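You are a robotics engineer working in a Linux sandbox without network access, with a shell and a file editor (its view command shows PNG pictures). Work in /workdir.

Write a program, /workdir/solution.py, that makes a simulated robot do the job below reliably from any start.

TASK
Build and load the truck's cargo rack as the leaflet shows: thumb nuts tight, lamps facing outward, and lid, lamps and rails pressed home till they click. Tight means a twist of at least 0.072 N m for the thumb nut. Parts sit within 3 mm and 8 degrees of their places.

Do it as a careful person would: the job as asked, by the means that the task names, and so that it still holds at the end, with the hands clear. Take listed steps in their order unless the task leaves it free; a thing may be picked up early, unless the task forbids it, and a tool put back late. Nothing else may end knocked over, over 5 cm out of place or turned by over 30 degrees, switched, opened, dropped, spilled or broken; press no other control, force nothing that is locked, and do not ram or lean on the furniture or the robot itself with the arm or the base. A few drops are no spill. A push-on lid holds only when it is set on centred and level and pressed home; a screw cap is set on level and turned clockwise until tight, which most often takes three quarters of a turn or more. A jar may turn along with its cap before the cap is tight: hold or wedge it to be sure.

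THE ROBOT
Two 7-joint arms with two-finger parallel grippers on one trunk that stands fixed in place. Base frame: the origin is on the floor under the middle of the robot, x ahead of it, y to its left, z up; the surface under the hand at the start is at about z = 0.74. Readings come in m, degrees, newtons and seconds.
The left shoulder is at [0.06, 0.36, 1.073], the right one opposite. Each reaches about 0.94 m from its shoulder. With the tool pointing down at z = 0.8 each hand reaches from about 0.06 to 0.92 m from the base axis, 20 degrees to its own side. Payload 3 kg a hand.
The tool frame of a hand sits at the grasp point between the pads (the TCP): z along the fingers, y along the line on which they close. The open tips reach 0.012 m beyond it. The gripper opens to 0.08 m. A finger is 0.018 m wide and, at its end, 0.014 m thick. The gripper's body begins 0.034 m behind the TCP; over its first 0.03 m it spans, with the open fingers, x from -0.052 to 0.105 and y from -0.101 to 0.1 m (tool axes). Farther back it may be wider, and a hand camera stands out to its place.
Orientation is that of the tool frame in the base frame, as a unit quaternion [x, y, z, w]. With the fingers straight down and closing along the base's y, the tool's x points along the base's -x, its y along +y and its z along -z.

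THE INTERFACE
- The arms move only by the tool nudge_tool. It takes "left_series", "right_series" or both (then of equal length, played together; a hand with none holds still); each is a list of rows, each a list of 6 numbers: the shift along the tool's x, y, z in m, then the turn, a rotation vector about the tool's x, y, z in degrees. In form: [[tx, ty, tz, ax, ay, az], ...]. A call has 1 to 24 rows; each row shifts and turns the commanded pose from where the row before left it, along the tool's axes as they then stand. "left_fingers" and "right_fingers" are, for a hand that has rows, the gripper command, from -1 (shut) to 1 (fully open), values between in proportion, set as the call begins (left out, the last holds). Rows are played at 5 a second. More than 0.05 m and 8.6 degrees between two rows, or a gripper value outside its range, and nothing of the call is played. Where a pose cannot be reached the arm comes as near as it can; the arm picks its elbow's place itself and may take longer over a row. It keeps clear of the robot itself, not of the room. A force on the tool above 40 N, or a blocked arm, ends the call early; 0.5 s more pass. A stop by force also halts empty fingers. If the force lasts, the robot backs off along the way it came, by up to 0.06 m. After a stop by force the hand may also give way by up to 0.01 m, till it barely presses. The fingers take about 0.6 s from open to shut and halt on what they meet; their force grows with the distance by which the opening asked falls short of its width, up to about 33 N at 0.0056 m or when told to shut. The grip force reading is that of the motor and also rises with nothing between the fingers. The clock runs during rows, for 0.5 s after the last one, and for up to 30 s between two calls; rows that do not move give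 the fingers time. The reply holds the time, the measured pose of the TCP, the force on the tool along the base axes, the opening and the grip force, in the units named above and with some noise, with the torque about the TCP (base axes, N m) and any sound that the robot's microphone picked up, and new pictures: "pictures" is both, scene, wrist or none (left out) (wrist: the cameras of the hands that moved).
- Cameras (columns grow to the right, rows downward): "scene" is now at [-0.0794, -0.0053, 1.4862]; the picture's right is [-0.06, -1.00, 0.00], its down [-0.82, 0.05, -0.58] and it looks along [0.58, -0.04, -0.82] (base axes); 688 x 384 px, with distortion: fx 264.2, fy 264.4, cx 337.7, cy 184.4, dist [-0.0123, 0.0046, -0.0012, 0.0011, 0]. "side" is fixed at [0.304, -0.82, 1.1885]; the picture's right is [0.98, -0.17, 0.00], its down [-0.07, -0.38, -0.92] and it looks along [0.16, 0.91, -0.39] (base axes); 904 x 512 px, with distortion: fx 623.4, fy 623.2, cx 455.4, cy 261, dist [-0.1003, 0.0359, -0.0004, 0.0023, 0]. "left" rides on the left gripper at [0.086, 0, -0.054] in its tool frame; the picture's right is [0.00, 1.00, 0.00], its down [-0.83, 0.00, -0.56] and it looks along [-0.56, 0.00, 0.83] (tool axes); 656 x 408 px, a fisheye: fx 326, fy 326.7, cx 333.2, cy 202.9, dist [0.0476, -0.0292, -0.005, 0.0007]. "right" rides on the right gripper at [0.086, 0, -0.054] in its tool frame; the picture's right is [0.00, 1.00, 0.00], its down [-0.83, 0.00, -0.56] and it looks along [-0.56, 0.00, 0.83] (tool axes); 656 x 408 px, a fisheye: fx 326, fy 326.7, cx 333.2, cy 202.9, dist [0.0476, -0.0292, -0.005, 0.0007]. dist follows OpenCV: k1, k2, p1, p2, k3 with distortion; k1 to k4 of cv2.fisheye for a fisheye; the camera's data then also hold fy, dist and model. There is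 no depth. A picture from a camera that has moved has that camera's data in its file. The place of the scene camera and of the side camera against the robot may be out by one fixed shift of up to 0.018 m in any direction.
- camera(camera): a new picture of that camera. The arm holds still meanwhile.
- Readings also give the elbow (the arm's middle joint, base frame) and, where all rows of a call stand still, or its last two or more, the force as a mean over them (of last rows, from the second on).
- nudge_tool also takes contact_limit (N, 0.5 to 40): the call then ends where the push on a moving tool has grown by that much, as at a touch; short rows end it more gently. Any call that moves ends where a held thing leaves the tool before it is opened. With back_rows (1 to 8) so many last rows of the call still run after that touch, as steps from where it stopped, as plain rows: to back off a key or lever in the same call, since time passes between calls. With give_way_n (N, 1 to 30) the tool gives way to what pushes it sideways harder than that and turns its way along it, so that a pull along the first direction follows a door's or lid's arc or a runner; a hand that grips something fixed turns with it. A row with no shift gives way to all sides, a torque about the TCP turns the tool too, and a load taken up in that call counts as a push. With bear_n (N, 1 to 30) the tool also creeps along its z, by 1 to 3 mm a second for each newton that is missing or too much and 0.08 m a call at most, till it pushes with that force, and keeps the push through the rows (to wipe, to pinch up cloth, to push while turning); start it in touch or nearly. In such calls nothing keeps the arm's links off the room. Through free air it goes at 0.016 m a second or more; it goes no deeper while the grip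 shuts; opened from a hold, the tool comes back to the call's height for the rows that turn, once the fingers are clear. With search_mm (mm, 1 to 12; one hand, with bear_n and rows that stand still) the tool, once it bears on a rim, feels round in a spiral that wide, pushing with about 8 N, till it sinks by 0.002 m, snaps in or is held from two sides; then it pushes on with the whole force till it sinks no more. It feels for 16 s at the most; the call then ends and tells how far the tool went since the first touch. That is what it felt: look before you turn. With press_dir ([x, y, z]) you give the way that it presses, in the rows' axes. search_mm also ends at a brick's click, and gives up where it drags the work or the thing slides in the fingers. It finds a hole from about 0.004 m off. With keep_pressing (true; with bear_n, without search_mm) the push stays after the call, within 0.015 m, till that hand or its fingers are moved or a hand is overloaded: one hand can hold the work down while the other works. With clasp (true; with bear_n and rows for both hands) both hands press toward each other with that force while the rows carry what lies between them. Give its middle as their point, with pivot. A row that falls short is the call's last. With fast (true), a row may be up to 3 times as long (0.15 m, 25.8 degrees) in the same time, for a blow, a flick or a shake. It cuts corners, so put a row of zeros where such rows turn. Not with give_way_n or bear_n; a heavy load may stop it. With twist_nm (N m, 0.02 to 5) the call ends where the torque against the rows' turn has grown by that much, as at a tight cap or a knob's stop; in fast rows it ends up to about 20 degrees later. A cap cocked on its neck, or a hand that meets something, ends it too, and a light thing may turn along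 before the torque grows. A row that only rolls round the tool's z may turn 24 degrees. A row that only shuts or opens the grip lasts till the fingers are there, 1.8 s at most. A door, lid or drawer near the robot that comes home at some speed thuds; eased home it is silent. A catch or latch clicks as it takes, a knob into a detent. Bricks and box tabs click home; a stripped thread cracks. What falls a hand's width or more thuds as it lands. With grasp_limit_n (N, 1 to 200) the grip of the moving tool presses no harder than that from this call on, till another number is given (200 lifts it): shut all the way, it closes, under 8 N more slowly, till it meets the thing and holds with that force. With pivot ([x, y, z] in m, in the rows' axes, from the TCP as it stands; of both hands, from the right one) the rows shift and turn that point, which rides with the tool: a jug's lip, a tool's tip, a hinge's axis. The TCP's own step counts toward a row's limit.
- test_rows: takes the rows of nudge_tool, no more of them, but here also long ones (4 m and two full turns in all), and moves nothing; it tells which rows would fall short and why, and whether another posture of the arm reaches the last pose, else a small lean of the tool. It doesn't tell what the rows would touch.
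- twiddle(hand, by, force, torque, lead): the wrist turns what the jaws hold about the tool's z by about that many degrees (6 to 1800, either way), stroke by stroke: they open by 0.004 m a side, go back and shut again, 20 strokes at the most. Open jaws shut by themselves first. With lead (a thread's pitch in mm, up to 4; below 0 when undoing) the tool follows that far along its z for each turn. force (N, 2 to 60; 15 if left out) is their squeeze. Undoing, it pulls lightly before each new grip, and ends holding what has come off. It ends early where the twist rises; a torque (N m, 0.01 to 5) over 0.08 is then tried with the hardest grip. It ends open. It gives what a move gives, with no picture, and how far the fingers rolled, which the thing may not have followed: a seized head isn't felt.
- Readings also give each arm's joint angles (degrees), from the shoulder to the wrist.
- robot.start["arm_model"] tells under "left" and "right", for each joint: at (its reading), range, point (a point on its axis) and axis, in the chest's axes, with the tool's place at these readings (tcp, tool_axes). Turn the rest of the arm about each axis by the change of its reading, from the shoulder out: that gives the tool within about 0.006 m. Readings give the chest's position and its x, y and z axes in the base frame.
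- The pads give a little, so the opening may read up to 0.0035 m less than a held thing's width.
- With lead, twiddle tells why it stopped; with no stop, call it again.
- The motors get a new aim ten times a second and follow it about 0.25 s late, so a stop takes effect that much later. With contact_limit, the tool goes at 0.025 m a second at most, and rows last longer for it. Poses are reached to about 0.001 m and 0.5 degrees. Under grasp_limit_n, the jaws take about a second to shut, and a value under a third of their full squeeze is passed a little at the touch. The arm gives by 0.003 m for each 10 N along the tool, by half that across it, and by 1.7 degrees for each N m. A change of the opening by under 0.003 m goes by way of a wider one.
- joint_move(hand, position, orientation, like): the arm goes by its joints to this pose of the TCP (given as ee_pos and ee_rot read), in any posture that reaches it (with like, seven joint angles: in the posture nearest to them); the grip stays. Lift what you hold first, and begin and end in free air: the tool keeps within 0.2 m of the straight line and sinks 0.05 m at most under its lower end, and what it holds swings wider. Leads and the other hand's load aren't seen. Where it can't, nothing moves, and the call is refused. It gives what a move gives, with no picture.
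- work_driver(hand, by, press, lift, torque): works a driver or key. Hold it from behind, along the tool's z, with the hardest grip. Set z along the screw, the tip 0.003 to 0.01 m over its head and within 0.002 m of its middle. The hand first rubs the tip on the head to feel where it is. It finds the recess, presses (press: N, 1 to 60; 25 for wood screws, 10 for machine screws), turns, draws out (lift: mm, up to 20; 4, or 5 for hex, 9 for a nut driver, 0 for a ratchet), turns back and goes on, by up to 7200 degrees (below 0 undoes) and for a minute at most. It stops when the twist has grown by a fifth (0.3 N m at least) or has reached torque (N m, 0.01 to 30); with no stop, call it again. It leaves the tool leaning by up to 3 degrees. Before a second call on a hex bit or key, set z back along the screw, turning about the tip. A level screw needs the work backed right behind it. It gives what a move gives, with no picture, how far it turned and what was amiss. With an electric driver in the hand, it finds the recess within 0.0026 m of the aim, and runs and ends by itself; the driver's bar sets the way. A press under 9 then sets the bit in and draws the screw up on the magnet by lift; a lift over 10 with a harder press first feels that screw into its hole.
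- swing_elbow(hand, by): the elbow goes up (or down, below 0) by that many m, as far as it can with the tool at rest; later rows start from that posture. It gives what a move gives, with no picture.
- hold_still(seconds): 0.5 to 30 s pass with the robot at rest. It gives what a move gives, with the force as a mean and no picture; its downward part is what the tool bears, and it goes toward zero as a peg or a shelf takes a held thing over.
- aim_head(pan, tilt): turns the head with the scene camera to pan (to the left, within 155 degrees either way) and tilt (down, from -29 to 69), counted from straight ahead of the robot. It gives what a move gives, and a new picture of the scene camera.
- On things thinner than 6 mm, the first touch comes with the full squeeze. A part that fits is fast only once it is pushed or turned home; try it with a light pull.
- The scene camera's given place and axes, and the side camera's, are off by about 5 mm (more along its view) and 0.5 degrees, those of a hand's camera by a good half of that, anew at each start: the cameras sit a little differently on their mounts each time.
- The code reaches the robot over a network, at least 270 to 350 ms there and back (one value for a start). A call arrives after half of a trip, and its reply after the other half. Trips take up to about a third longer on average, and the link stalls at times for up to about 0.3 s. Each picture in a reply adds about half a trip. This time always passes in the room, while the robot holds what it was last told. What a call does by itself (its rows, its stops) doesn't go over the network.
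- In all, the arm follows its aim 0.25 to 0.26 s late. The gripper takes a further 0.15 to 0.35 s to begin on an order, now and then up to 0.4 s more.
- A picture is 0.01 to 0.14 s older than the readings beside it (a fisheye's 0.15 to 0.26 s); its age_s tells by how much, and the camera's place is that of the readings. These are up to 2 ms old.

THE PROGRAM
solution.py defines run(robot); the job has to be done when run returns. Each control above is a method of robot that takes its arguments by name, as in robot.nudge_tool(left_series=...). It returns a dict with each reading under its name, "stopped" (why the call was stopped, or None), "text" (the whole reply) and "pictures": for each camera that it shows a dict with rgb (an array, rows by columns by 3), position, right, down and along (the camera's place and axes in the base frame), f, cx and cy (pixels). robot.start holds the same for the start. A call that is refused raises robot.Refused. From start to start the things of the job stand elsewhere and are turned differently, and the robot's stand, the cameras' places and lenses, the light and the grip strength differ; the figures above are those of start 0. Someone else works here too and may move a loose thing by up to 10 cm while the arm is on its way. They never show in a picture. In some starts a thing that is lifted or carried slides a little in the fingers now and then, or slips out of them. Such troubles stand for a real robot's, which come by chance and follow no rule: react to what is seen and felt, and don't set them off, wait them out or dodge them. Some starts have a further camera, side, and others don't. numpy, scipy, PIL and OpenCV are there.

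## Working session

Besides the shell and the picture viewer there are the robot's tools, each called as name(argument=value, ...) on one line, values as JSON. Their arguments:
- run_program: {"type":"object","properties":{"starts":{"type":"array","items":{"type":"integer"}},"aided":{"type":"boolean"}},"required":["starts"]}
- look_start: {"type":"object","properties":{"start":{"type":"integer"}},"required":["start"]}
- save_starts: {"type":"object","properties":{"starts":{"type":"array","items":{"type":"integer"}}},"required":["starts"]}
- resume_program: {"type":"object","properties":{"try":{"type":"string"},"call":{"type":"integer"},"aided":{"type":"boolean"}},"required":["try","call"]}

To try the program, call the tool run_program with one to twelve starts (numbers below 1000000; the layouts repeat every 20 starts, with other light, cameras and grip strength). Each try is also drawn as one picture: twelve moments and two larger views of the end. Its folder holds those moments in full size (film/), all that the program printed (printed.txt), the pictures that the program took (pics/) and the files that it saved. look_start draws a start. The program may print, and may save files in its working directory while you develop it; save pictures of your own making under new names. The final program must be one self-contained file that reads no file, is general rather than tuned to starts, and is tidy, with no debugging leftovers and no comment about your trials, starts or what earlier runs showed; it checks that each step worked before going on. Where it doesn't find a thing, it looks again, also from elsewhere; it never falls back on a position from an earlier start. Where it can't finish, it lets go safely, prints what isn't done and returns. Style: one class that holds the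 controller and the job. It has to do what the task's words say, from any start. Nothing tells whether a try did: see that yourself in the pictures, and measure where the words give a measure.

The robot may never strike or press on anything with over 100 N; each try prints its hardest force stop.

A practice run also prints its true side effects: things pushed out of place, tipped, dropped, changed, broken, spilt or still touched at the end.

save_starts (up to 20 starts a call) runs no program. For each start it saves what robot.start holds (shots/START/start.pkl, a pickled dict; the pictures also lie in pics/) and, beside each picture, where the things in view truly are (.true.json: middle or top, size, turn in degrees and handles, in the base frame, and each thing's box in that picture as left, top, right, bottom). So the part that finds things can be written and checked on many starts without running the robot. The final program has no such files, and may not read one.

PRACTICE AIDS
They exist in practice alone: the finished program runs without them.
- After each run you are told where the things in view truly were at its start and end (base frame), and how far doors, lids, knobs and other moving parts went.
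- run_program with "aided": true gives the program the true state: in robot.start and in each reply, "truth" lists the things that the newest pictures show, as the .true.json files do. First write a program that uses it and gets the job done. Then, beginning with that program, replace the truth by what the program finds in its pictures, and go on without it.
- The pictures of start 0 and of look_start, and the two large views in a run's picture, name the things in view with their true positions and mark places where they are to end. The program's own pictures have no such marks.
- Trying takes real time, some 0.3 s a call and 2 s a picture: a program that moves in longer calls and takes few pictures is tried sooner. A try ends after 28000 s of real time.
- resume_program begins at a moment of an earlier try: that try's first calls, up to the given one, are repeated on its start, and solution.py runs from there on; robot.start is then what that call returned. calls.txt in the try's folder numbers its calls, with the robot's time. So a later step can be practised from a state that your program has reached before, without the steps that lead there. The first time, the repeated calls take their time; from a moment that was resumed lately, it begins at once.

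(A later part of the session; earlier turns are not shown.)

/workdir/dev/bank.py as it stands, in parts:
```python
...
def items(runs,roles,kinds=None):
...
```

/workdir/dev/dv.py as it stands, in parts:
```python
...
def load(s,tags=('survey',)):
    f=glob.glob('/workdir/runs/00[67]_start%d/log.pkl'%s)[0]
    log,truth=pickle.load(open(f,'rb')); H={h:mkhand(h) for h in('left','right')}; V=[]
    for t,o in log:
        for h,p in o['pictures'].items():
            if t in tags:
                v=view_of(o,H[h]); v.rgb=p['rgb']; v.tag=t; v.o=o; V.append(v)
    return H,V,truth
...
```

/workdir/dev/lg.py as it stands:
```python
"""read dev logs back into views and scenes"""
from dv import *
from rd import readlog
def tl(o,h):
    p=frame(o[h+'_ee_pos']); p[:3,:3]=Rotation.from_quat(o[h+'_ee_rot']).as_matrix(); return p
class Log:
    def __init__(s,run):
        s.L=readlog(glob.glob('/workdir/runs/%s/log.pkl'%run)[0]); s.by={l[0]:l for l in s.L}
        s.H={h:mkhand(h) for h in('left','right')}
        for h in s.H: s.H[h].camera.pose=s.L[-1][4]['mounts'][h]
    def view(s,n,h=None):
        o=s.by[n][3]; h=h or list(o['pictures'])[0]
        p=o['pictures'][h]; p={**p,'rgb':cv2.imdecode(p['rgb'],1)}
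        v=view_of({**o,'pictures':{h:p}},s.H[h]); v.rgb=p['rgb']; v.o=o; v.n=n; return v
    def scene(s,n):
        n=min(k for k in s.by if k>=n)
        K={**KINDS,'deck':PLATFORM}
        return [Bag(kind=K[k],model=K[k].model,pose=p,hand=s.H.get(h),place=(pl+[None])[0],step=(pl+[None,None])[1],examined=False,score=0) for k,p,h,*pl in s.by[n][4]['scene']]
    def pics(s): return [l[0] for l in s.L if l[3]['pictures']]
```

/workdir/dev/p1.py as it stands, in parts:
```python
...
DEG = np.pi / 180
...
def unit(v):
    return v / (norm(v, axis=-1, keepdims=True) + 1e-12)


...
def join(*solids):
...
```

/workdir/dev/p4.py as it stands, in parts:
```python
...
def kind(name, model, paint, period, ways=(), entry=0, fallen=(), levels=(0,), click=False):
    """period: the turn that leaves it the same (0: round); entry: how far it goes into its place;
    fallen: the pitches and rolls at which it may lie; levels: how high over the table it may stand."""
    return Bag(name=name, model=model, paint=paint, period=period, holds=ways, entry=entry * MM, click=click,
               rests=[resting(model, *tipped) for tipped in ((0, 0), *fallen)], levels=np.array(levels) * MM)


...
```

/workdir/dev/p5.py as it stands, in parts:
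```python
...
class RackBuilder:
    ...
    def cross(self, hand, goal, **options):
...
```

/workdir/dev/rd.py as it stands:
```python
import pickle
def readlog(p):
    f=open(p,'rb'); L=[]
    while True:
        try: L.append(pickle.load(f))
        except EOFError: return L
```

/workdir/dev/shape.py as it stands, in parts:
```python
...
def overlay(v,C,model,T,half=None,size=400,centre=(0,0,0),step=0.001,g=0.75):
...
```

```bash
cd /workdir/dev; python3 sm.py -q 014_start31 014_start33 014_start34 | cut -c1-330; grep -B8 -m1 SETBACK ../runs/014_start34/trace.txt | cut -c1-400
```

```text
== 014_start31
  7 ladder l c3 L0.71(1.7,-2.1,-0.1) G-0.9 D0.23(-0.8,9.1,-3.3) !!12 the deck is not where it was D0.56(0.4,8.0,-4.6)
      24 GUESS sand ladder 0.585 [0.421 0.269 0.752] [-0.00 0.02 1]
      28 EXAMINE sand ladder [0.658 423 270 751 -0.00 -0.01 1]
189 box    l c2 L0.39(1.4,-3.8,-0.7) G0.2 D0.54 H0.26 @-0.1,0.3,-0.1 D0.58 C0.28(-1.3,-0.5,-3.1,0.0)
272 rail   r c0 L0.45(-0.2,-2.7,-0.1) G0.2 D0.46 H0.44 SLID0.53(-0.3,-0.1,-4.7) @-0.6,-0.2,-2.0* D0.54 C0.44
281 rail   r c46 L0.45(2.2,-0.7,0.1) !!283 the fingers met something above the rail D0.43(-0.4,-3.3,-0.1)
      291 GUESS rail 0.5067 [0.723 -0.05 0.761] [0.02 0.05 0.999]
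      295 EXAMINE rail [0.443 725 -45.1 763 0.00 0.01 1]
296 rail   r c46 L0.44 !!298 the fingers met something above the rail D0.44
      306 GUESS rail 0.5081 [0.723 -0.05 0.762] [0.01 0.05 0.999]
      310 EXAMINE rail [0.456 725 -45 763 0.00 0.01 1]
311 rail   r c46 L0.46 !!313 the fingers met something above the rail D0.42
      321 GUESS rail 0.5198 [0.723 -0.05 0.761] [0.02 0.04 0.999]
      325 EXAMINE rail [0.437 725 -45.3 763 0.00 0.02 1]
326 rail   r c46 L0.48 !!328 the fingers met something above the rail D0.43
      336 GUESS rail 0.5244 [0.723 -0.05 0.761] [0.01 0.04 0.999]
      340 EXAMINE rail [0.441 725 -45.1 763 0.00 0.01 1]
341 rail   r c46 L0.47 !!343 the fingers met something above the rail
== 014_start33
 84 nut    l c5 L0.47(4.8,2.0,-0.0) G-1.1 D0.57 H0.36 SLID0.43(-1.9,0.0,1.3) @0.6,-0.5,-5.8 @0.7,-0.5,-5.8 @0.6,-0.8,-4.7 D0.67 C0.56(-1.1,-0.8,3.8,-0.3) S2199 D0.63(-0.4,-0.8,1.1)
164 red c  l c2 L0.67(-3.2,0.4,-1.5) G-0.1 !!168 stopped in row 21 (left hand): the held thing left the tool; D0.50(-0.8,4.3,0.2)
      176 GUESS red can 0.437 [0.591 -0.05 0.769] [0.154 0.987 -0.04]
      180 EXAMINE red can [0.402 594 -44.6 766 0.171 0.979 -0.107] [0.371 594 -44.4 766 -0.174 -0.98 -0.101] [0.225 597 -41.7 772 1 0.02 -0.01]
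181 red c  r c47 TILT96 lean31>66 L0.48 !!183 the fingers met something above the red can D0.53
      191 GUESS red can 0.4069 [0.589 -0.05 0.769] [0.09 0.995 -0.04]
      195 EXAMINE red can [0.284 595 -39.6 764 -0.01 -1 0.01] [0.277 594 -42.7 764 0.00 0.999 0.04] [0.228 591 -45.4 770 0.998 -0.00 -0.06] !!195 no red can is in sight D0.47
      203 GUESS red can 0.3928 [0.59 -0.05 0.769] [0.09 0.995 -0.04]
      207 EXAMINE red can [0.407 593 -45 766 0.17 0.98 -0.106] [0.382 593 -44.7 765 -0.17 -0.981 -0.0988] [0.202 592 -41.3 773 0.998 0.00 0.06]
208 red c  r c47 TILT96 lean31>66 L0.47(0.9,2.0,0.4) !!210 the fingers met something above the red can D0.51
      218 GUESS red can 0.4069 [0.59 -0.05 0.769] [0.163 0.986 -0.04]
      222 EXAMINE red can [0.296 595 -45.7 766 0.1 0.993 -0.06] [0.257 595 -45.7 765 0.03 -0.996 -0.08] [0.216 595 -44 772 0.996 0.02 0.09] !!222 no red can is in sight D0.54
      230 GUESS red can 0.4034 [0.59 -0.05 0.769] [0.169 0.985 -0.03]
      234 EXAMINE red can [0.289 595 -45.4 765 0.07 0.996 -0.06] [0.28 595 -42.9 764 0.06 -0.987 0.151] [0.212 595 -44.4 772 0.992 0.02 0.128] !!234 no red can is in sight
== 014_start34
 93 nut    l c5 !!93 the hand fell short of its goal !!95 the hand fell short of its goal !!97 the hand fell short of its goal !!99 the hand fell short of its goal !!101 the hand fell short of its goal !!103 the hand fell short of its goal
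89 t276/574 nudge left=12 twist_n=0.14 -> [477.0,24.7,790.3] F[-0.9,-0.6,0.2] M[0.04,0.03,-0.04] w20.9 q3,7=[114,41] | stopped in row 2 (left hand): the torque grew by the amount asked; the commanded pose is now the measured one
90 t277/576 nudge left=12 twist_n=0.14 -> [477.0,24.7,790.3] F[-0.9,0.5,1.0] M[-0.02,-0.03,-0.07] w20.8 q3,7=[114,40] | stopped in row 2 (left hand): the torque grew by the amount asked; the commanded pose is now the measured one
91 t279/578 nudge left=2 fingers=-0.28 -> [477.0,24.7,790.3] F[-0.03,-0.32,0.3] M[0.02,-0.01,-0.03] w28.9 q3,7=[114,41]
      ## screwed 2546
92 t281/580 nudge left=6 picture=wrist -> [475.4,25.8,865.3] F[-0.28,0.13,0.48] M[-0.03,0.02,0.02] w28.9 q3,7=[104,44]
      ## deck 0.7011 [-1.98 1.53 0.04 0.01 -0.04 -0.482]
      ## PART thumb nut left 4.757 [0.254 0.252 0.74] [0.00 0.00 0.02]
93 t295/599 nudge left=13 fast=True picture=wrist fingers=-0.2 -> [281.2,222.1,864.3] F[0.6,0.6,0.2] M[0.03,0.01,0.0] w31.7 q3,7=[85,-72] | left hand out of reach, approached as far as the arm can: row 9 (row 9: joint 4 at its end (1 is at the shoulder); short by 0.015 m and 6.0 degrees)
      ## SETBACK the hand fell short of its goal
```

```bash
cd /workdir/dev; grep -m1 "robot's body" ../runs/014_start30/trace.txt | cut -d'|' -f2-; python3 - <<'E'
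import pickle,json,glob,numpy as np
np.set_printoptions(precision=3,suppress=True,linewidth=200)
s=pickle.load(open('/workdir/shots/0/start.pkl','rb'))
m=s['arm_model']['left']; print(m if not isinstance(m,dict) else '\n'.join('%s %s'%(k,v) for k,v in m.items()))
for k in range(20):
    f=glob.glob('/workdir/shots/%d/pics/*scene*.true.json'%k)+glob.glob('/workdir/shots/%d/*scene*.true.json'%k)
    T=json.load(open(f[0])); T=T if isinstance(T,list) else T.get('things',T)
    out=[]
    for t in T:
        c=np.array(t['centre'][:2]); d=sorted(np.linalg.norm(c-[0.06,y]) for y in(0.36,-0.36))
        if d[0]<0.335 or d[0]>0.76: out.append('%s(%.2f,%.2f) %.2f/%.2f'%(t['name'].split()[-1],*c,*d))
    print(k,'; '.join(out))
E
```

```text
 left hand out of reach, approached as far as the arm can: row 2 (row 2: the arm would meet the robot's body; short by 0.003 m and 0.0 degrees)
at [5.57, 4.23, 2.82, 115.46, -0.24, 60.31, 8.52]
range [[-164.0, 164.0], [-99.0, 99.0], [-164.0, 164.0], [6.0, 174.0], [-164.0, 164.0], [-33.0, 179.0], [-209.0, 119.0]]
point [[0.06, 0.36, 0.0], [0.06, 0.36, 0.0], [0.0832, 0.3577, 0.3151], [0.1646, 0.3457, 0.3091], [0.535, 0.2907, 0.1905], [0.535, 0.2907, 0.1905], [0.622, 0.2777, 0.0835]]
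axis [[0.0, 0.0, -1.0], [0.097, 0.9953, 0.0], [-0.0735, 0.0072, -0.9973], [0.1458, 0.9893, -0.0036], [-0.8591, 0.1285, 0.4954], [0.1479, 0.989, 0.0], [0.0, 0.0, 1.0]]
slides [False, False, False, False, False, False, False]
tcp [0.622, 0.2777, -0.0165]
tool_axes [[-1.0, -0.0003, 0.0], [-0.0003, 1.0, 0.0], [0.0, 0.0, -1.0]]
0 ladder(0.34,0.26) 0.30/0.68; box(0.36,-0.29) 0.30/0.72; lamp(0.32,-0.21) 0.30/0.63
1 ladder(0.29,0.23) 0.26/0.64; ladder(0.35,0.23) 0.32/0.65; box(0.33,-0.20) 0.31/0.62
2 
3 ladder(0.37,0.39) 0.31/0.81; bottle(0.32,-0.20) 0.31/0.62; extinguisher(0.32,0.25) 0.28/0.67; nut(0.27,0.22) 0.25/0.62
4 ladder(0.36,0.23) 0.33/0.67; can(0.38,0.35) 0.32/0.78; box(0.28,-0.19) 0.28/0.59; extinguisher(0.28,-0.12) 0.32/0.53; nut(0.28,0.17) 0.29/0.57
5 ladder(0.32,0.27) 0.27/0.68; ladder(0.38,0.26) 0.33/0.70; can(0.37,0.41) 0.32/0.83; box(0.33,-0.18) 0.32/0.60; lid(0.35,-0.27) 0.31/0.70; lamp(0.26,-0.17) 0.28/0.57
6 
7 
8 ladder(0.35,0.34) 0.30/0.76
9 bottle(0.33,-0.18) 0.32/0.61; extinguisher(0.35,-0.23) 0.31/0.66; lamp(0.33,-0.33) 0.27/0.74
10 ladder(0.29,0.36) 0.23/0.75; ladder(0.35,0.36) 0.29/0.78; nut(0.29,0.22) 0.27/0.62; lid(0.31,-0.15) 0.33/0.57
11 
12 
13 
14 ladder(0.31,0.21) 0.29/0.62; nut(0.25,0.25) 0.22/0.64; lid(0.35,-0.27) 0.30/0.69; lamp(0.29,-0.16) 0.30/0.57; lamp(0.31,-0.36) 0.25/0.76; lamp(0.28,-0.25) 0.25/0.65
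15 can(0.37,0.27) 0.33/0.70; lid(0.38,-0.35) 0.32/0.78
16 ladder(0.39,0.31) 0.33/0.74
17 box(0.35,-0.25) 0.31/0.68; nut(0.30,0.32) 0.25/0.72; lamp(0.27,-0.22) 0.25/0.62
18 
19 can(0.81,0.10) 0.79/0.88; chest(0.82,-0.29) 0.76/1.00
```

View /workdir/runs/014_start31/film.png

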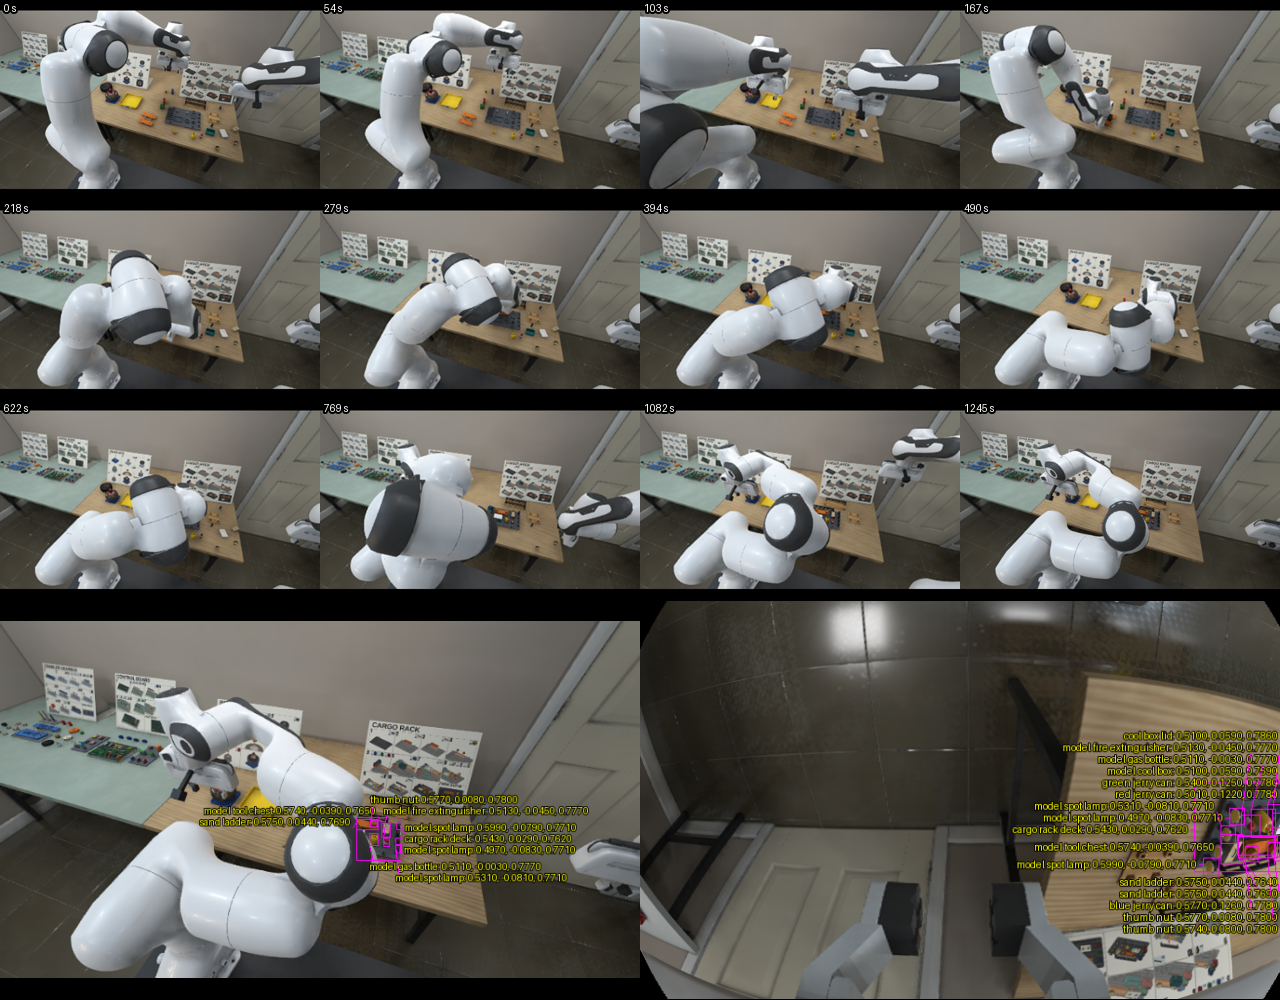

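```bash
cd /workdir/dev; cat > sw.py <<'E'
from lg import *
def swivel(o,h):
    S=np.array([0.06,0.36*(1 if h=='left' else -1),1.073]); T=tl(o,h); W=T[:3,3]-0.21*T[:3,2]; E=np.array(o[h+'_elbow'])
    a=unit(W-S); n=unit(np.cross([0,0,1],a)); e=E-S
    return np.arctan2(e@n,e@np.cross(a,n))/DEG
if __name__=='__main__':
  for run in sys.argv[1:]:
    L=Log(run)
    for h in ('left','right'):
        last=None; out=[]
        for n,name,kw,o,st in L.L[:-1]:
            s=swivel(o,h)
            if last is None or abs(s-last)>9: out.append('%d:%.0f(q7 %.0f)'%(n,s,o[h+'_joint angles'][6])); last=s
        print(run,h,' '.join(out))
E
python3 sw.py 014_start31 014_start32 014_start34 014_start30| cut -c1-700; grep -A6 "^281 \|PART rail" ../runs/014_start31/trace.txt | sed -n 9,16p | cut -c1-220; grep found ../runs/014_start31/trace.txt | grep rail
```

```text
014_start31 left 1:-0(q7 3) 12:11(q7 -41) 16:-2(q7 -83) 20:12(q7 10) 21:-18(q7 -10) 23:8(q7 30) 24:25(q7 34) 27:11(q7 -29) 32:20(q7 -35) 33:-32(q7 -84) 38:-14(q7 -102) 40:-25(q7 -124) 56:-54(q7 48) 59:-22(q7 -200) 61:-57(q7 47) 63:-26(q7 -202) 65:-59(q7 46) 67:-29(q7 -204) 69:-61(q7 46) 71:-31(q7 -206) 73:-62(q7 46) 75:-32(q7 -207) 77:-63(q7 45) 79:-34(q7 -208) 81:-63(q7 46) 83:-34(q7 -208) 85:-64(q7 46) 87:-47(q7 -118) 89:-63(q7 45) 91:-48(q7 -118) 93:-63(q7 45) 106:-51(q7 -85) 115:-63(q7 49) 118:-32(q7 -204) 120:-64(q7 49) 122:-35(q7 -205) 124:-65(q7 48) 126:-35(q7 -205) 128:-64(q7 48) 130:-36(q7 -206) 132:-65(q7 49) 134:-36(q7 -205) 136:-65(q7 48) 138:-37(q7 -206) 140:-65(q7 48) 142:-36(q
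014_start31 right 1:-2(q7 26) 203:-11(q7 -38) 213:9(q7 32) 218:-1(q7 -68) 237:9(q7 22) 249:-5(q7 -148) 267:4(q7 23) 276:-5(q7 -53) 288:5(q7 28) 294:-13(q7 -38) 295:-27(q7 -119) 296:-15(q7 -55) 300:-1(q7 -22) 302:-14(q7 28) 303:12(q7 24) 305:2(q7 2) 308:-10(q7 48) 309:-24(q7 -33) 310:-37(q7 -115) 311:-25(q7 -50) 315:9(q7 -30) 316:-8(q7 30) 317:-25(q7 33) 318:21(q7 17) 320:4(q7 1) 321:-12(q7 10) 323:-21(q7 54) 324:-34(q7 -27) 325:-47(q7 -111) 326:-38(q7 -44) 330:18(q7 -39) 331:-18(q7 37) 332:-35(q7 38) 333:-25(q7 54) 334:-47(q7 40) 339:-59(q7 -19) 346:17(q7 13) 347:36(q7 3) 348:-24(q7 52) 349:-45(q7 39) 350:-35(q7 28) 353:-47(q7 65) 354:-58(q7 -20)
014_start32 left 1:0(q7 3) 12:13(q7 -51) 35:-3(q7 84) 38:36(q7 -149) 40:-5(q7 83) 42:34(q7 -149) 44:-5(q7 82) 46:34(q7 -150) 48:-6(q7 82) 50:33(q7 -150) 52:-6(q7 81) 54:33(q7 -150) 56:-7(q7 81) 58:33(q7 -150) 60:-7(q7 81) 62:33(q7 -150) 64:-7(q7 81) 66:18(q7 -64) 68:-7(q7 80) 70:17(q7 -51) 74:-6(q7 81) 81:15(q7 -102) 90:-7(q7 81) 93:34(q7 -152) 95:-7(q7 81) 97:34(q7 -152) 99:-7(q7 81) 101:35(q7 -152) 103:-6(q7 82) 105:35(q7 -152) 107:-7(q7 82) 109:35(q7 -152) 111:-7(q7 81) 113:35(q7 -152) 115:-8(q7 81) 117:35(q7 -152) 119:-7(q7 82) 121:21(q7 -65) 123:-7(q7 82) 125:19(q7 -53) 129:-6(q7 82) 140:10(q7 -60) 172:-1(q7 -23) 247:17(q7 -53) 267:2(q7 45) 269:12(q7 -11)
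014_start32 right 1:-1(q7 25) 177:-14(q7 -36) 183:-2(q7 0) 187:-17(q7 -108) 192:-1(q7 -11) 196:-14(q7 -70) 214:-2(q7 29) 241:-17(q7 -126) 246:13(q7 -35)
014_start34 left 1:0(q7 3) 8:-18(q7 -94) 9:-6(q7 -86) 10:-21(q7 -131) 12:-36(q7 -81) 17:-21(q7 -99) 21:-35(q7 -81) 35:-54(q7 44) 38:-24(q7 -204) 40:-56(q7 42) 42:-26(q7 -206) 44:-58(q7 42) 46:-27(q7 -208) 48:-59(q7 42) 50:-28(q7 -209) 52:-60(q7 42) 54:-29(q7 -210) 56:-59(q7 42) 58:-30(q7 -209) 60:-60(q7 43) 62:-30(q7 -209) 64:-60(q7 42) 66:-42(q7 -121) 68:-59(q7 42) 70:-42(q7 -120) 72:-59(q7 42) 74:-42(q7 -121) 76:-59(q7 42) 78:-41(q7 -121) 80:-60(q7 42) 94:-69(q7 -72) 95:-98(q7 -74)
014_start34 right 1:-3(q7 26) 3:8(q7 27) 7:-5(q7 -17)
014_start30 left 1:-0(q7 3) 8:29(q7 -49) 9:8(q7 -63) 15:26(q7 1) 16:3(q7 5) 17:-14(q7 -6) 18:18(q7 19) 19:4(q7 36) 21:-13(q7 15) 23:17(q7 -107) 26:28(q7 -49) 27:8(q7 -63) 31:28(q7 3) 32:3(q7 6) 33:-15(q7 -6) 34:20(q7 20) 35:5(q7 37) 37:-12(q7 14) 39:14(q7 -110) 42:28(q7 -49) 43:7(q7 -64) 47:27(q7 2) 48:4(q7 6) 49:-14(q7 -6) 50:18(q7 19) 51:5(q7 36) 53:-12(q7 15) 55:18(q7 -105) 58:28(q7 -49) 59:8(q7 -62) 63:29(q7 3) 64:4(q7 6) 65:-14(q7 -7) 66:19(q7 20) 67:5(q7 37) 69:-13(q7 14) 71:19(q7 -104) 75:7(q7 -64) 79:28(q7 3)
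014_start30 right 1:-2(q7 25)
      ## PART rail right 46.07 [0.725 -0.05 0.746] [0.00 0.00 0.256]
281 t882/1327 nudge right=8 picture=wrist fingers=-0.6 -> [723.5,-58.0,865.3] F[-0.06,-0.03,0.0] M[-0.01,0.01,0.03] w16.4 q3,7=[5,-61]
      ## look 0.4524 [2.25 -0.673 0.00 0.00 0.00 0.08]
282 t884/1328 nudge right=3 -> [724.3,-56.5,815.6] F[0.3,-0.6,0.6] M[-0.05,0.01,-0.03] w16.4 q3,7=[5,-61]
283 t886/1329 nudge right=6 contact=3 -> [725.1,-56.5,793.4] F[-0.1,0.0,0.4] M[-0.01,0.03,-0.01] w16.4 q3,7=[5,-60] | stopped in row 6 (right hand): CONTACT
      ## SETBACK the fingers met something above the rail
284 t888/1330 nudge right=2 fingers=-0.44 -> [725.2,-56.5,793.7] F[-0.02,0.08,0.08] M[0.0,-0.02,-0.02] w22.2 q3,7=[5,-60]
285 t893/1333 nudge right=20 fast=True -> [362.0,-482.2,1001.3] F[-0.3,-0.2,-0.3] M[-0.08,0.01,0.0] w22.2 q3,7=[-14,-15]
      ## found rail 0.499 [0.725 -0.05 0.746] 87.48
      ## found rail 0.469 [0.681 -0.04 0.746] 87.66
```

```bash
cd /workdir/dev; python3 - <<'E'
from lg import *
L=Log('014_start31')
ims=[]
v=L.view(281); sc=L.scene(282); ims.append(overlay(v,[t for t in sc if t.kind.name=='rail'],size=656))
v=L.view(294); ims.append(overlay(v,[t for t in L.scene(296) if t.kind.name=='rail'],size=656))
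L=Log('014_start35')
for n in (189,226+2):
    n=min(k for k in L.pics() if k>=n); v=L.view(n); sc=L.scene(n+1); t=[t for t in sc if t.hand][0]
    ims.append(overlay(v,[t],half=0.04,size=408,scene=v.fingers))
im=np.vstack([np.hstack(ims[:2]),np.hstack(ims[2:]+[np.zeros((408,1312-816,3),np.uint8)])])
cv2.imwrite('/workdir/v/a.png',im[...,::-1])
E
```

```text
(no output)
```

```bash
cd /workdir; ls dev; wc -l dev/p*.py; cat dev/mk.sh
```

```text
a1.py
a2.py
a3.py
a4.py
ba.py
bank.py
base.py
cal1.pkl
cal1.py
cal2.py
cal3.py
cal4.py
calib.pkl
col.py
d1.txt
d2.txt
deckfit.pkl
det.py
det0.pkl
det1.pkl
det105.pkl
det106.pkl
det108.pkl
det112.pkl
det113.pkl
det115.pkl
det117.pkl
det119.pkl
det2.pkl
det3.pkl
dv.py
e1.py
e2.py
e3.py
e4.py
e5.py
ed.py
ev.py
fake.py
fdeck.py
fparts.py
geo.py
lg.py
mk.sh
old
p1.py
p2.py
p3.py
p4.py
p5.py
rd.py
shape.py
sm.py
sw.py
t1.py
t2.py
t3.py
t4.py
v0.py
which.py
wrap.py
x0.py
x1.py
x2.py
x3.py
x4.py
  202 dev/p1.py
  186 dev/p2.py
  157 dev/p3.py
  190 dev/p4.py
  597 dev/p5.py
 1332 total
#!/bin/bash
# mk.sh [devfile]: build solution.py; with a dev file, add the logging wrapper; without, strip the notes
cd /workdir/dev
if [ -n "$1" ]; then cat p1.py p2.py p3.py p4.py p5.py wrap.py which.py $1 > ../solution.py; else cat p1.py p2.py p3.py p4.py p5.py | grep -v '^ *note(' > ../solution.py; fi
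python3 -m py_compile ../solution.py && wc -l ../solution.py
```

```bash
cd /workdir/dev; cat p4.py
```

```text
# ---------------------------------------------------------------- the parts and their places

DOWN = frame(pitch=180)
ALL_ROUND = range(0, 180, 30)
ON_END, ON_BACK, ON_LEFT, ON_RIGHT, ON_TOP = (90, 0), (-90, 0), (0, -90), (0, 90), (180, 0)


def holds(width, at, yaws=(0,), cost=0.0):
    """Ways to hold a part: the middle of the pads in its frame, closing along its y turned by a yaw."""
    return [Bag(pose=frame(np.array(at) * MM, yaw + half) @ DOWN, width=width * MM, cost=cost)
            for yaw in yaws for half in (0, 180)]


def resting(model, pitch, roll):
    """The pose in which a model, tipped like that, rests on the origin."""
    corners = apply(frame(pitch=pitch, roll=roll), model.corners)
    low, high = corners.min(0), corners.max(0)
    return frame(-np.r_[(low + high)[:2] / 2, low[2]], 0, pitch, roll)


def kind(name, model, paint, period, ways=(), entry=0, fallen=(), levels=(0,), click=False):
    """period: the turn that leaves it the same (0: round); entry: how far it goes into its place;
    fallen: the pitches and rolls at which it may lie; levels: how high over the table it may stand."""
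    return Bag(name=name, model=model, paint=paint, period=period, holds=ways, entry=entry * MM, click=click,
               rests=[resting(model, *tipped) for tipped in ((0, 0), *fallen)], levels=np.array(levels) * MM)


PLATFORM = kind('deck', DECK, 'grey', 360)
KINDS = {k.name: k for k in [
    kind('sand ladder', LADDER, 'orange', 180, holds(30, (0, 0, 4.5)), 23, levels=(10, 0)),
    kind('thumb nut', NUT, 'brass', 0, holds(21.8, (0, 0, 12), ALL_ROUND), 13, [(52, 0), ON_END, ON_TOP]),
    *[kind(paint + ' can', model, paint, 360, holds(16.6, (-2, 0, 35)) + holds(34.2, (0, 0, 33), [90], 1), 10,
           [ON_END, ON_BACK, ON_LEFT, ON_RIGHT]) for paint, model in CANS.items()],
    kind('cool box', BOX, 'teal', 180, holds(33.3, (0, 0, 21)) + holds(56, (0, 0, 21), [90], 8), 6.3,
         [ON_END, ON_RIGHT, ON_TOP]),
    kind('lid', LID, 'white', 180, holds(36.2, (0, 0, 15.5)) + holds(56, (0, 0, 15.5), [90], 4), 6,
         [ON_END, ON_TOP], click=True),
    kind('gas bottle', BOTTLE, 'yellow', 0, holds(25.2, (0, 0, 26), ALL_ROUND), 9, [ON_END, ON_TOP]),
    kind('extinguisher', EXTINGUISHER, 'red', 360, holds(13.8, (0, 0, 27), ALL_ROUND), 11.4, [ON_END]),
    kind('rail', RAIL, 'black', 180, [way for x in (0, -13, 13) for way in holds(6, (x, 0, 36), cost=abs(x) / 10)],
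         9.5, [ON_RIGHT], (5,), click=True),
    kind('lamp', LAMP, 'black', 360, holds(13.8, (0, 0, 24), [90]) + holds(20.4, (0, 0, 24), cost=6), 9.5,
         [ON_END, ON_BACK, (0, -72), (0, 72)], (0, 6), click=True),
    kind('tool chest', CHEST, 'tan', 180, holds(21.8, (0, 0, 17), [90]) + holds(44, (0, 0, 17.5), cost=1), 5.7,
         [ON_END, ON_RIGHT, (156, 0)])]}

# The leaflet's steps: what goes where on the deck (x, y, height over the table).
STEPS = [(KINDS[name], frame(np.array(at) * MM)) for name, at in [
    *[('sand ladder', (-14, 33, z)) for z in (22, 27)],
    *[('thumb nut', (*at, 32)) for at in STUDS],
    *[(paint + ' can', (*at, TOP)) for paint, at in CAN_PLACES.items()],
    ('cool box', (*BOX_PLACE, TOP)),
    ('lid', (*BOX_PLACE, TOP + 24.3)),
    ('tool chest', (*CHEST_PLACE, TOP)),
    ('extinguisher', (*EXTINGUISHER_PLACE, TOP)),
    ('gas bottle', (*BOTTLE_PLACE, TOP)),
    *[('lamp', (*at, TOP)) for at in LAMP_PLACES],
    *[('rail', (*at, TOP)) for at in RAIL_PLACES]]]


def over_deck(deck, points):
    return (abs(apply(inv(deck.pose), points)[..., :2]) < DECK.corners[:, :2].max(0)).all(-1)


def bed(part, table):
    """Lays a part exactly in the way of resting on the table, or in its holder, that it is close to."""
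    middle = middle_of(part)
    for rest in part.kind.rests:
        up = part.pose[:3, :3] @ rest[2, :3]
        if up[2] > np.cos(8 * DEG):
            pose = frame(middle) @ twist(np.r_[0, 0, 0, np.cross(up, [0, 0, 1])]) @ frame(-middle) @ part.pose
            gaps = table + np.r_[0, part.kind.levels] - apply(pose, part.model.corners)[:, 2].min()
            if abs(gaps).min() < 3 * MM:
                part.pose = raised(pose, gaps[abs(gaps).argmin()])


def is_at(part, goal):
    """Whether a part sits in that place, or loosely on it."""
    off = inv(goal) @ part.pose
    period = part.kind.period
    turned = period and abs((heading(off) + period / 2) % period - period / 2) > 15
    return norm(off[:2, 3]) < 3 * MM and abs(off[2, 3] - 3 * MM) < 6 * MM and tilt(off) < 10 and not turned


# ---------------------------------------------------------------- room for the hand

def surface(thing):
    """Points on a thing as seen from above."""
    corners = apply(thing.pose, thing.model.corners)
    low, high = corners.min(0), corners.max(0)
    eye = (low + high) / 2 + [0, 0, 3]
    grid = np.mgrid[low[0]:high[0]:4 * MM, low[1]:high[1]:4 * MM, low[2]:low[2] + 1].reshape(3, -1).T
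    rays = unit(grid - eye)
    depth = cast(thing.model, apply(inv(thing.pose), eye), rays @ thing.pose[:3, :3])[1]
    met = np.isfinite(depth)
    return np.r_[corners, eye + rays[met] * depth[met, None]]


PALM = np.array([[(-32, -101, -100), (32, 101, -34)], [(-52, -22, -90), (0, 22, -48)],
                 [(0, -22, -95), (106, 22, -44)], [(-55, -55, -330), (55, 55, -100)]]) * MM


def hand_boxes(width, opening):
    """Boxes round the hand as it opens from a width, as lowest and highest corners in the tool frame."""
    near, far = width / MM / 2 + 1, opening / MM / 2
    fingers = []
    for thick, low, high in ((15, -7, 12), (19, -14, -7), (23, -21, -14), (27, -34, -21)):
        fingers += [[(-9, near, low), (9, far + thick, high)], [(-9, -far - thick, low), (9, -near, high)]]
    return np.r_[PALM, np.array(fingers) * MM]


def clearance(tool, boxes, points):
    local = apply(inv(tool), points)
    local = local[(abs(local[:, :2]) < 0.13).all(1) & (local[:, 2] < 0.04), None]
    gaps = np.maximum(np.maximum(boxes[:, 0] - local, local - boxes[:, 1]), 0)
    return np.sqrt((gaps ** 2).sum(2).min(initial=0.02 ** 2))


def lowest(tool, boxes):
    return tool[2, 3] + (boxes * tool[2, :3]).min(1).sum(1).min()


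def grips(part, table):
    """Poses of the tool in a part's frame that hold it as it lies now, with the hand upright or leaning."""
    own = surface(part)
    for hold in part.kind.holds:
        up = (part.pose @ hold.pose)[2, :3]
        leans = (-30, -15, 0, 15, 30, 45, 60) if tilt(part.pose) > 25 else (-30, -15, 0, 15, 30)
        for lean in leans if abs(up[1]) < 0.5 else ():
            tool = part.pose @ hold.pose @ frame(pitch=np.arctan2(-up[0], -up[2]) / DEG + lean) @ frame((0, 0, -4 * MM))
            lift = max(min(abs(lean) / 7, 3) * MM, table + 1.5 * MM - lowest(tool, hand_boxes(0, hold.width + 10 * MM)))
            tool = raised(tool, lift)
            if lift * abs(tool[2, :3]).max() < 7.5 * MM and clearance(tool, PALM, own) > 3 * MM:
                yield Bag(pose=inv(part.pose) @ tool, width=hold.width, cost=hold.cost + abs(lean) / 5)


def easy_yaw(hand, wrist):
    """The tool's heading at which the wrist is in the middle of its range."""
    return np.arctan2(wrist[1] - hand.shoulder[1], wrist[0] - hand.shoulder[0]) / DEG - 45 * hand.side


def tool_yaw(hand, tool):
    """The tool's heading, counted the way round that the wrist can turn, and the wrist's room to its stops."""
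    middle = easy_yaw(hand, tool[:3, 3] - 0.21 * tool[:3, 2])
    off = (np.arctan2(-tool[0, 1], tool[1, 1]) / DEG - middle + 180) % 360 - 180
    return middle + off, 164 - abs(off)


def stretch(hand, tool):
    """How far the wrist is from the shoulder."""
    out = tool[:3, 3] - 0.21 * tool[:3, 2] - hand.shoulder
    level = out * [1, 1, 0]
    return norm(out - 0.088 * unit(level - (level @ tool[:3, 2]) * tool[:3, 2]))


# ---------------------------------------------------------------- rows

STILL = [[0.0] * 6]
ROW_UNITS = np.array([1, 1, 1, DEG, DEG, DEG])


def between(hand, start, goal, marks):
    """Poses along a straight way, with the wrist turning the way round that it can."""
    a, b = (tool_yaw(hand, pose)[0] for pose in (start, goal))
    lean = frame(yaw=-a)[:3, :3] @ start[:3, :3]
    change = Rotation.from_matrix(lean.T @ frame(yaw=-b)[:3, :3] @ goal[:3, :3]).as_rotvec()
    poses = [frame(start[:3, 3] + (goal[:3, 3] - start[:3, 3]) * s, a + (b - a) * s) for s in marks]
    for pose, s in zip(poses, marks):
        pose[:3, :3] = pose[:3, :3] @ lean @ Rotation.from_rotvec(change * s).as_matrix()
    return poses


def rows_of(poses):
    return [(untwist(inv(a) @ b) / ROW_UNITS).tolist() for a, b in zip(poses, poses[1:])]


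def eased(hand, start, goal, count=2):
    """Rows for a straight way that begins and ends gently."""
    steps = np.array(rows_of(between(hand, start, goal, np.linspace(0, 1, 11))))
    way, turn = norm(steps[:, :3], axis=1).sum(), norm(steps[:, 3:], axis=1).sum()
    count = int(np.clip(max(2.5 + way / 0.04, 2.5 + turn / 13, count), 2, 22))
    return rows_of(between(hand, start, goal, (1 - np.cos(np.linspace(0, np.pi, count + 1))) / 2))


def roll(by, step):
    """Rows that turn the tool about its z, clockwise as seen from behind it."""
    count = int(abs(by) / step + 0.999) or 1
    return [[0, 0, 0, 0, 0, float(by / count)]] * count
```

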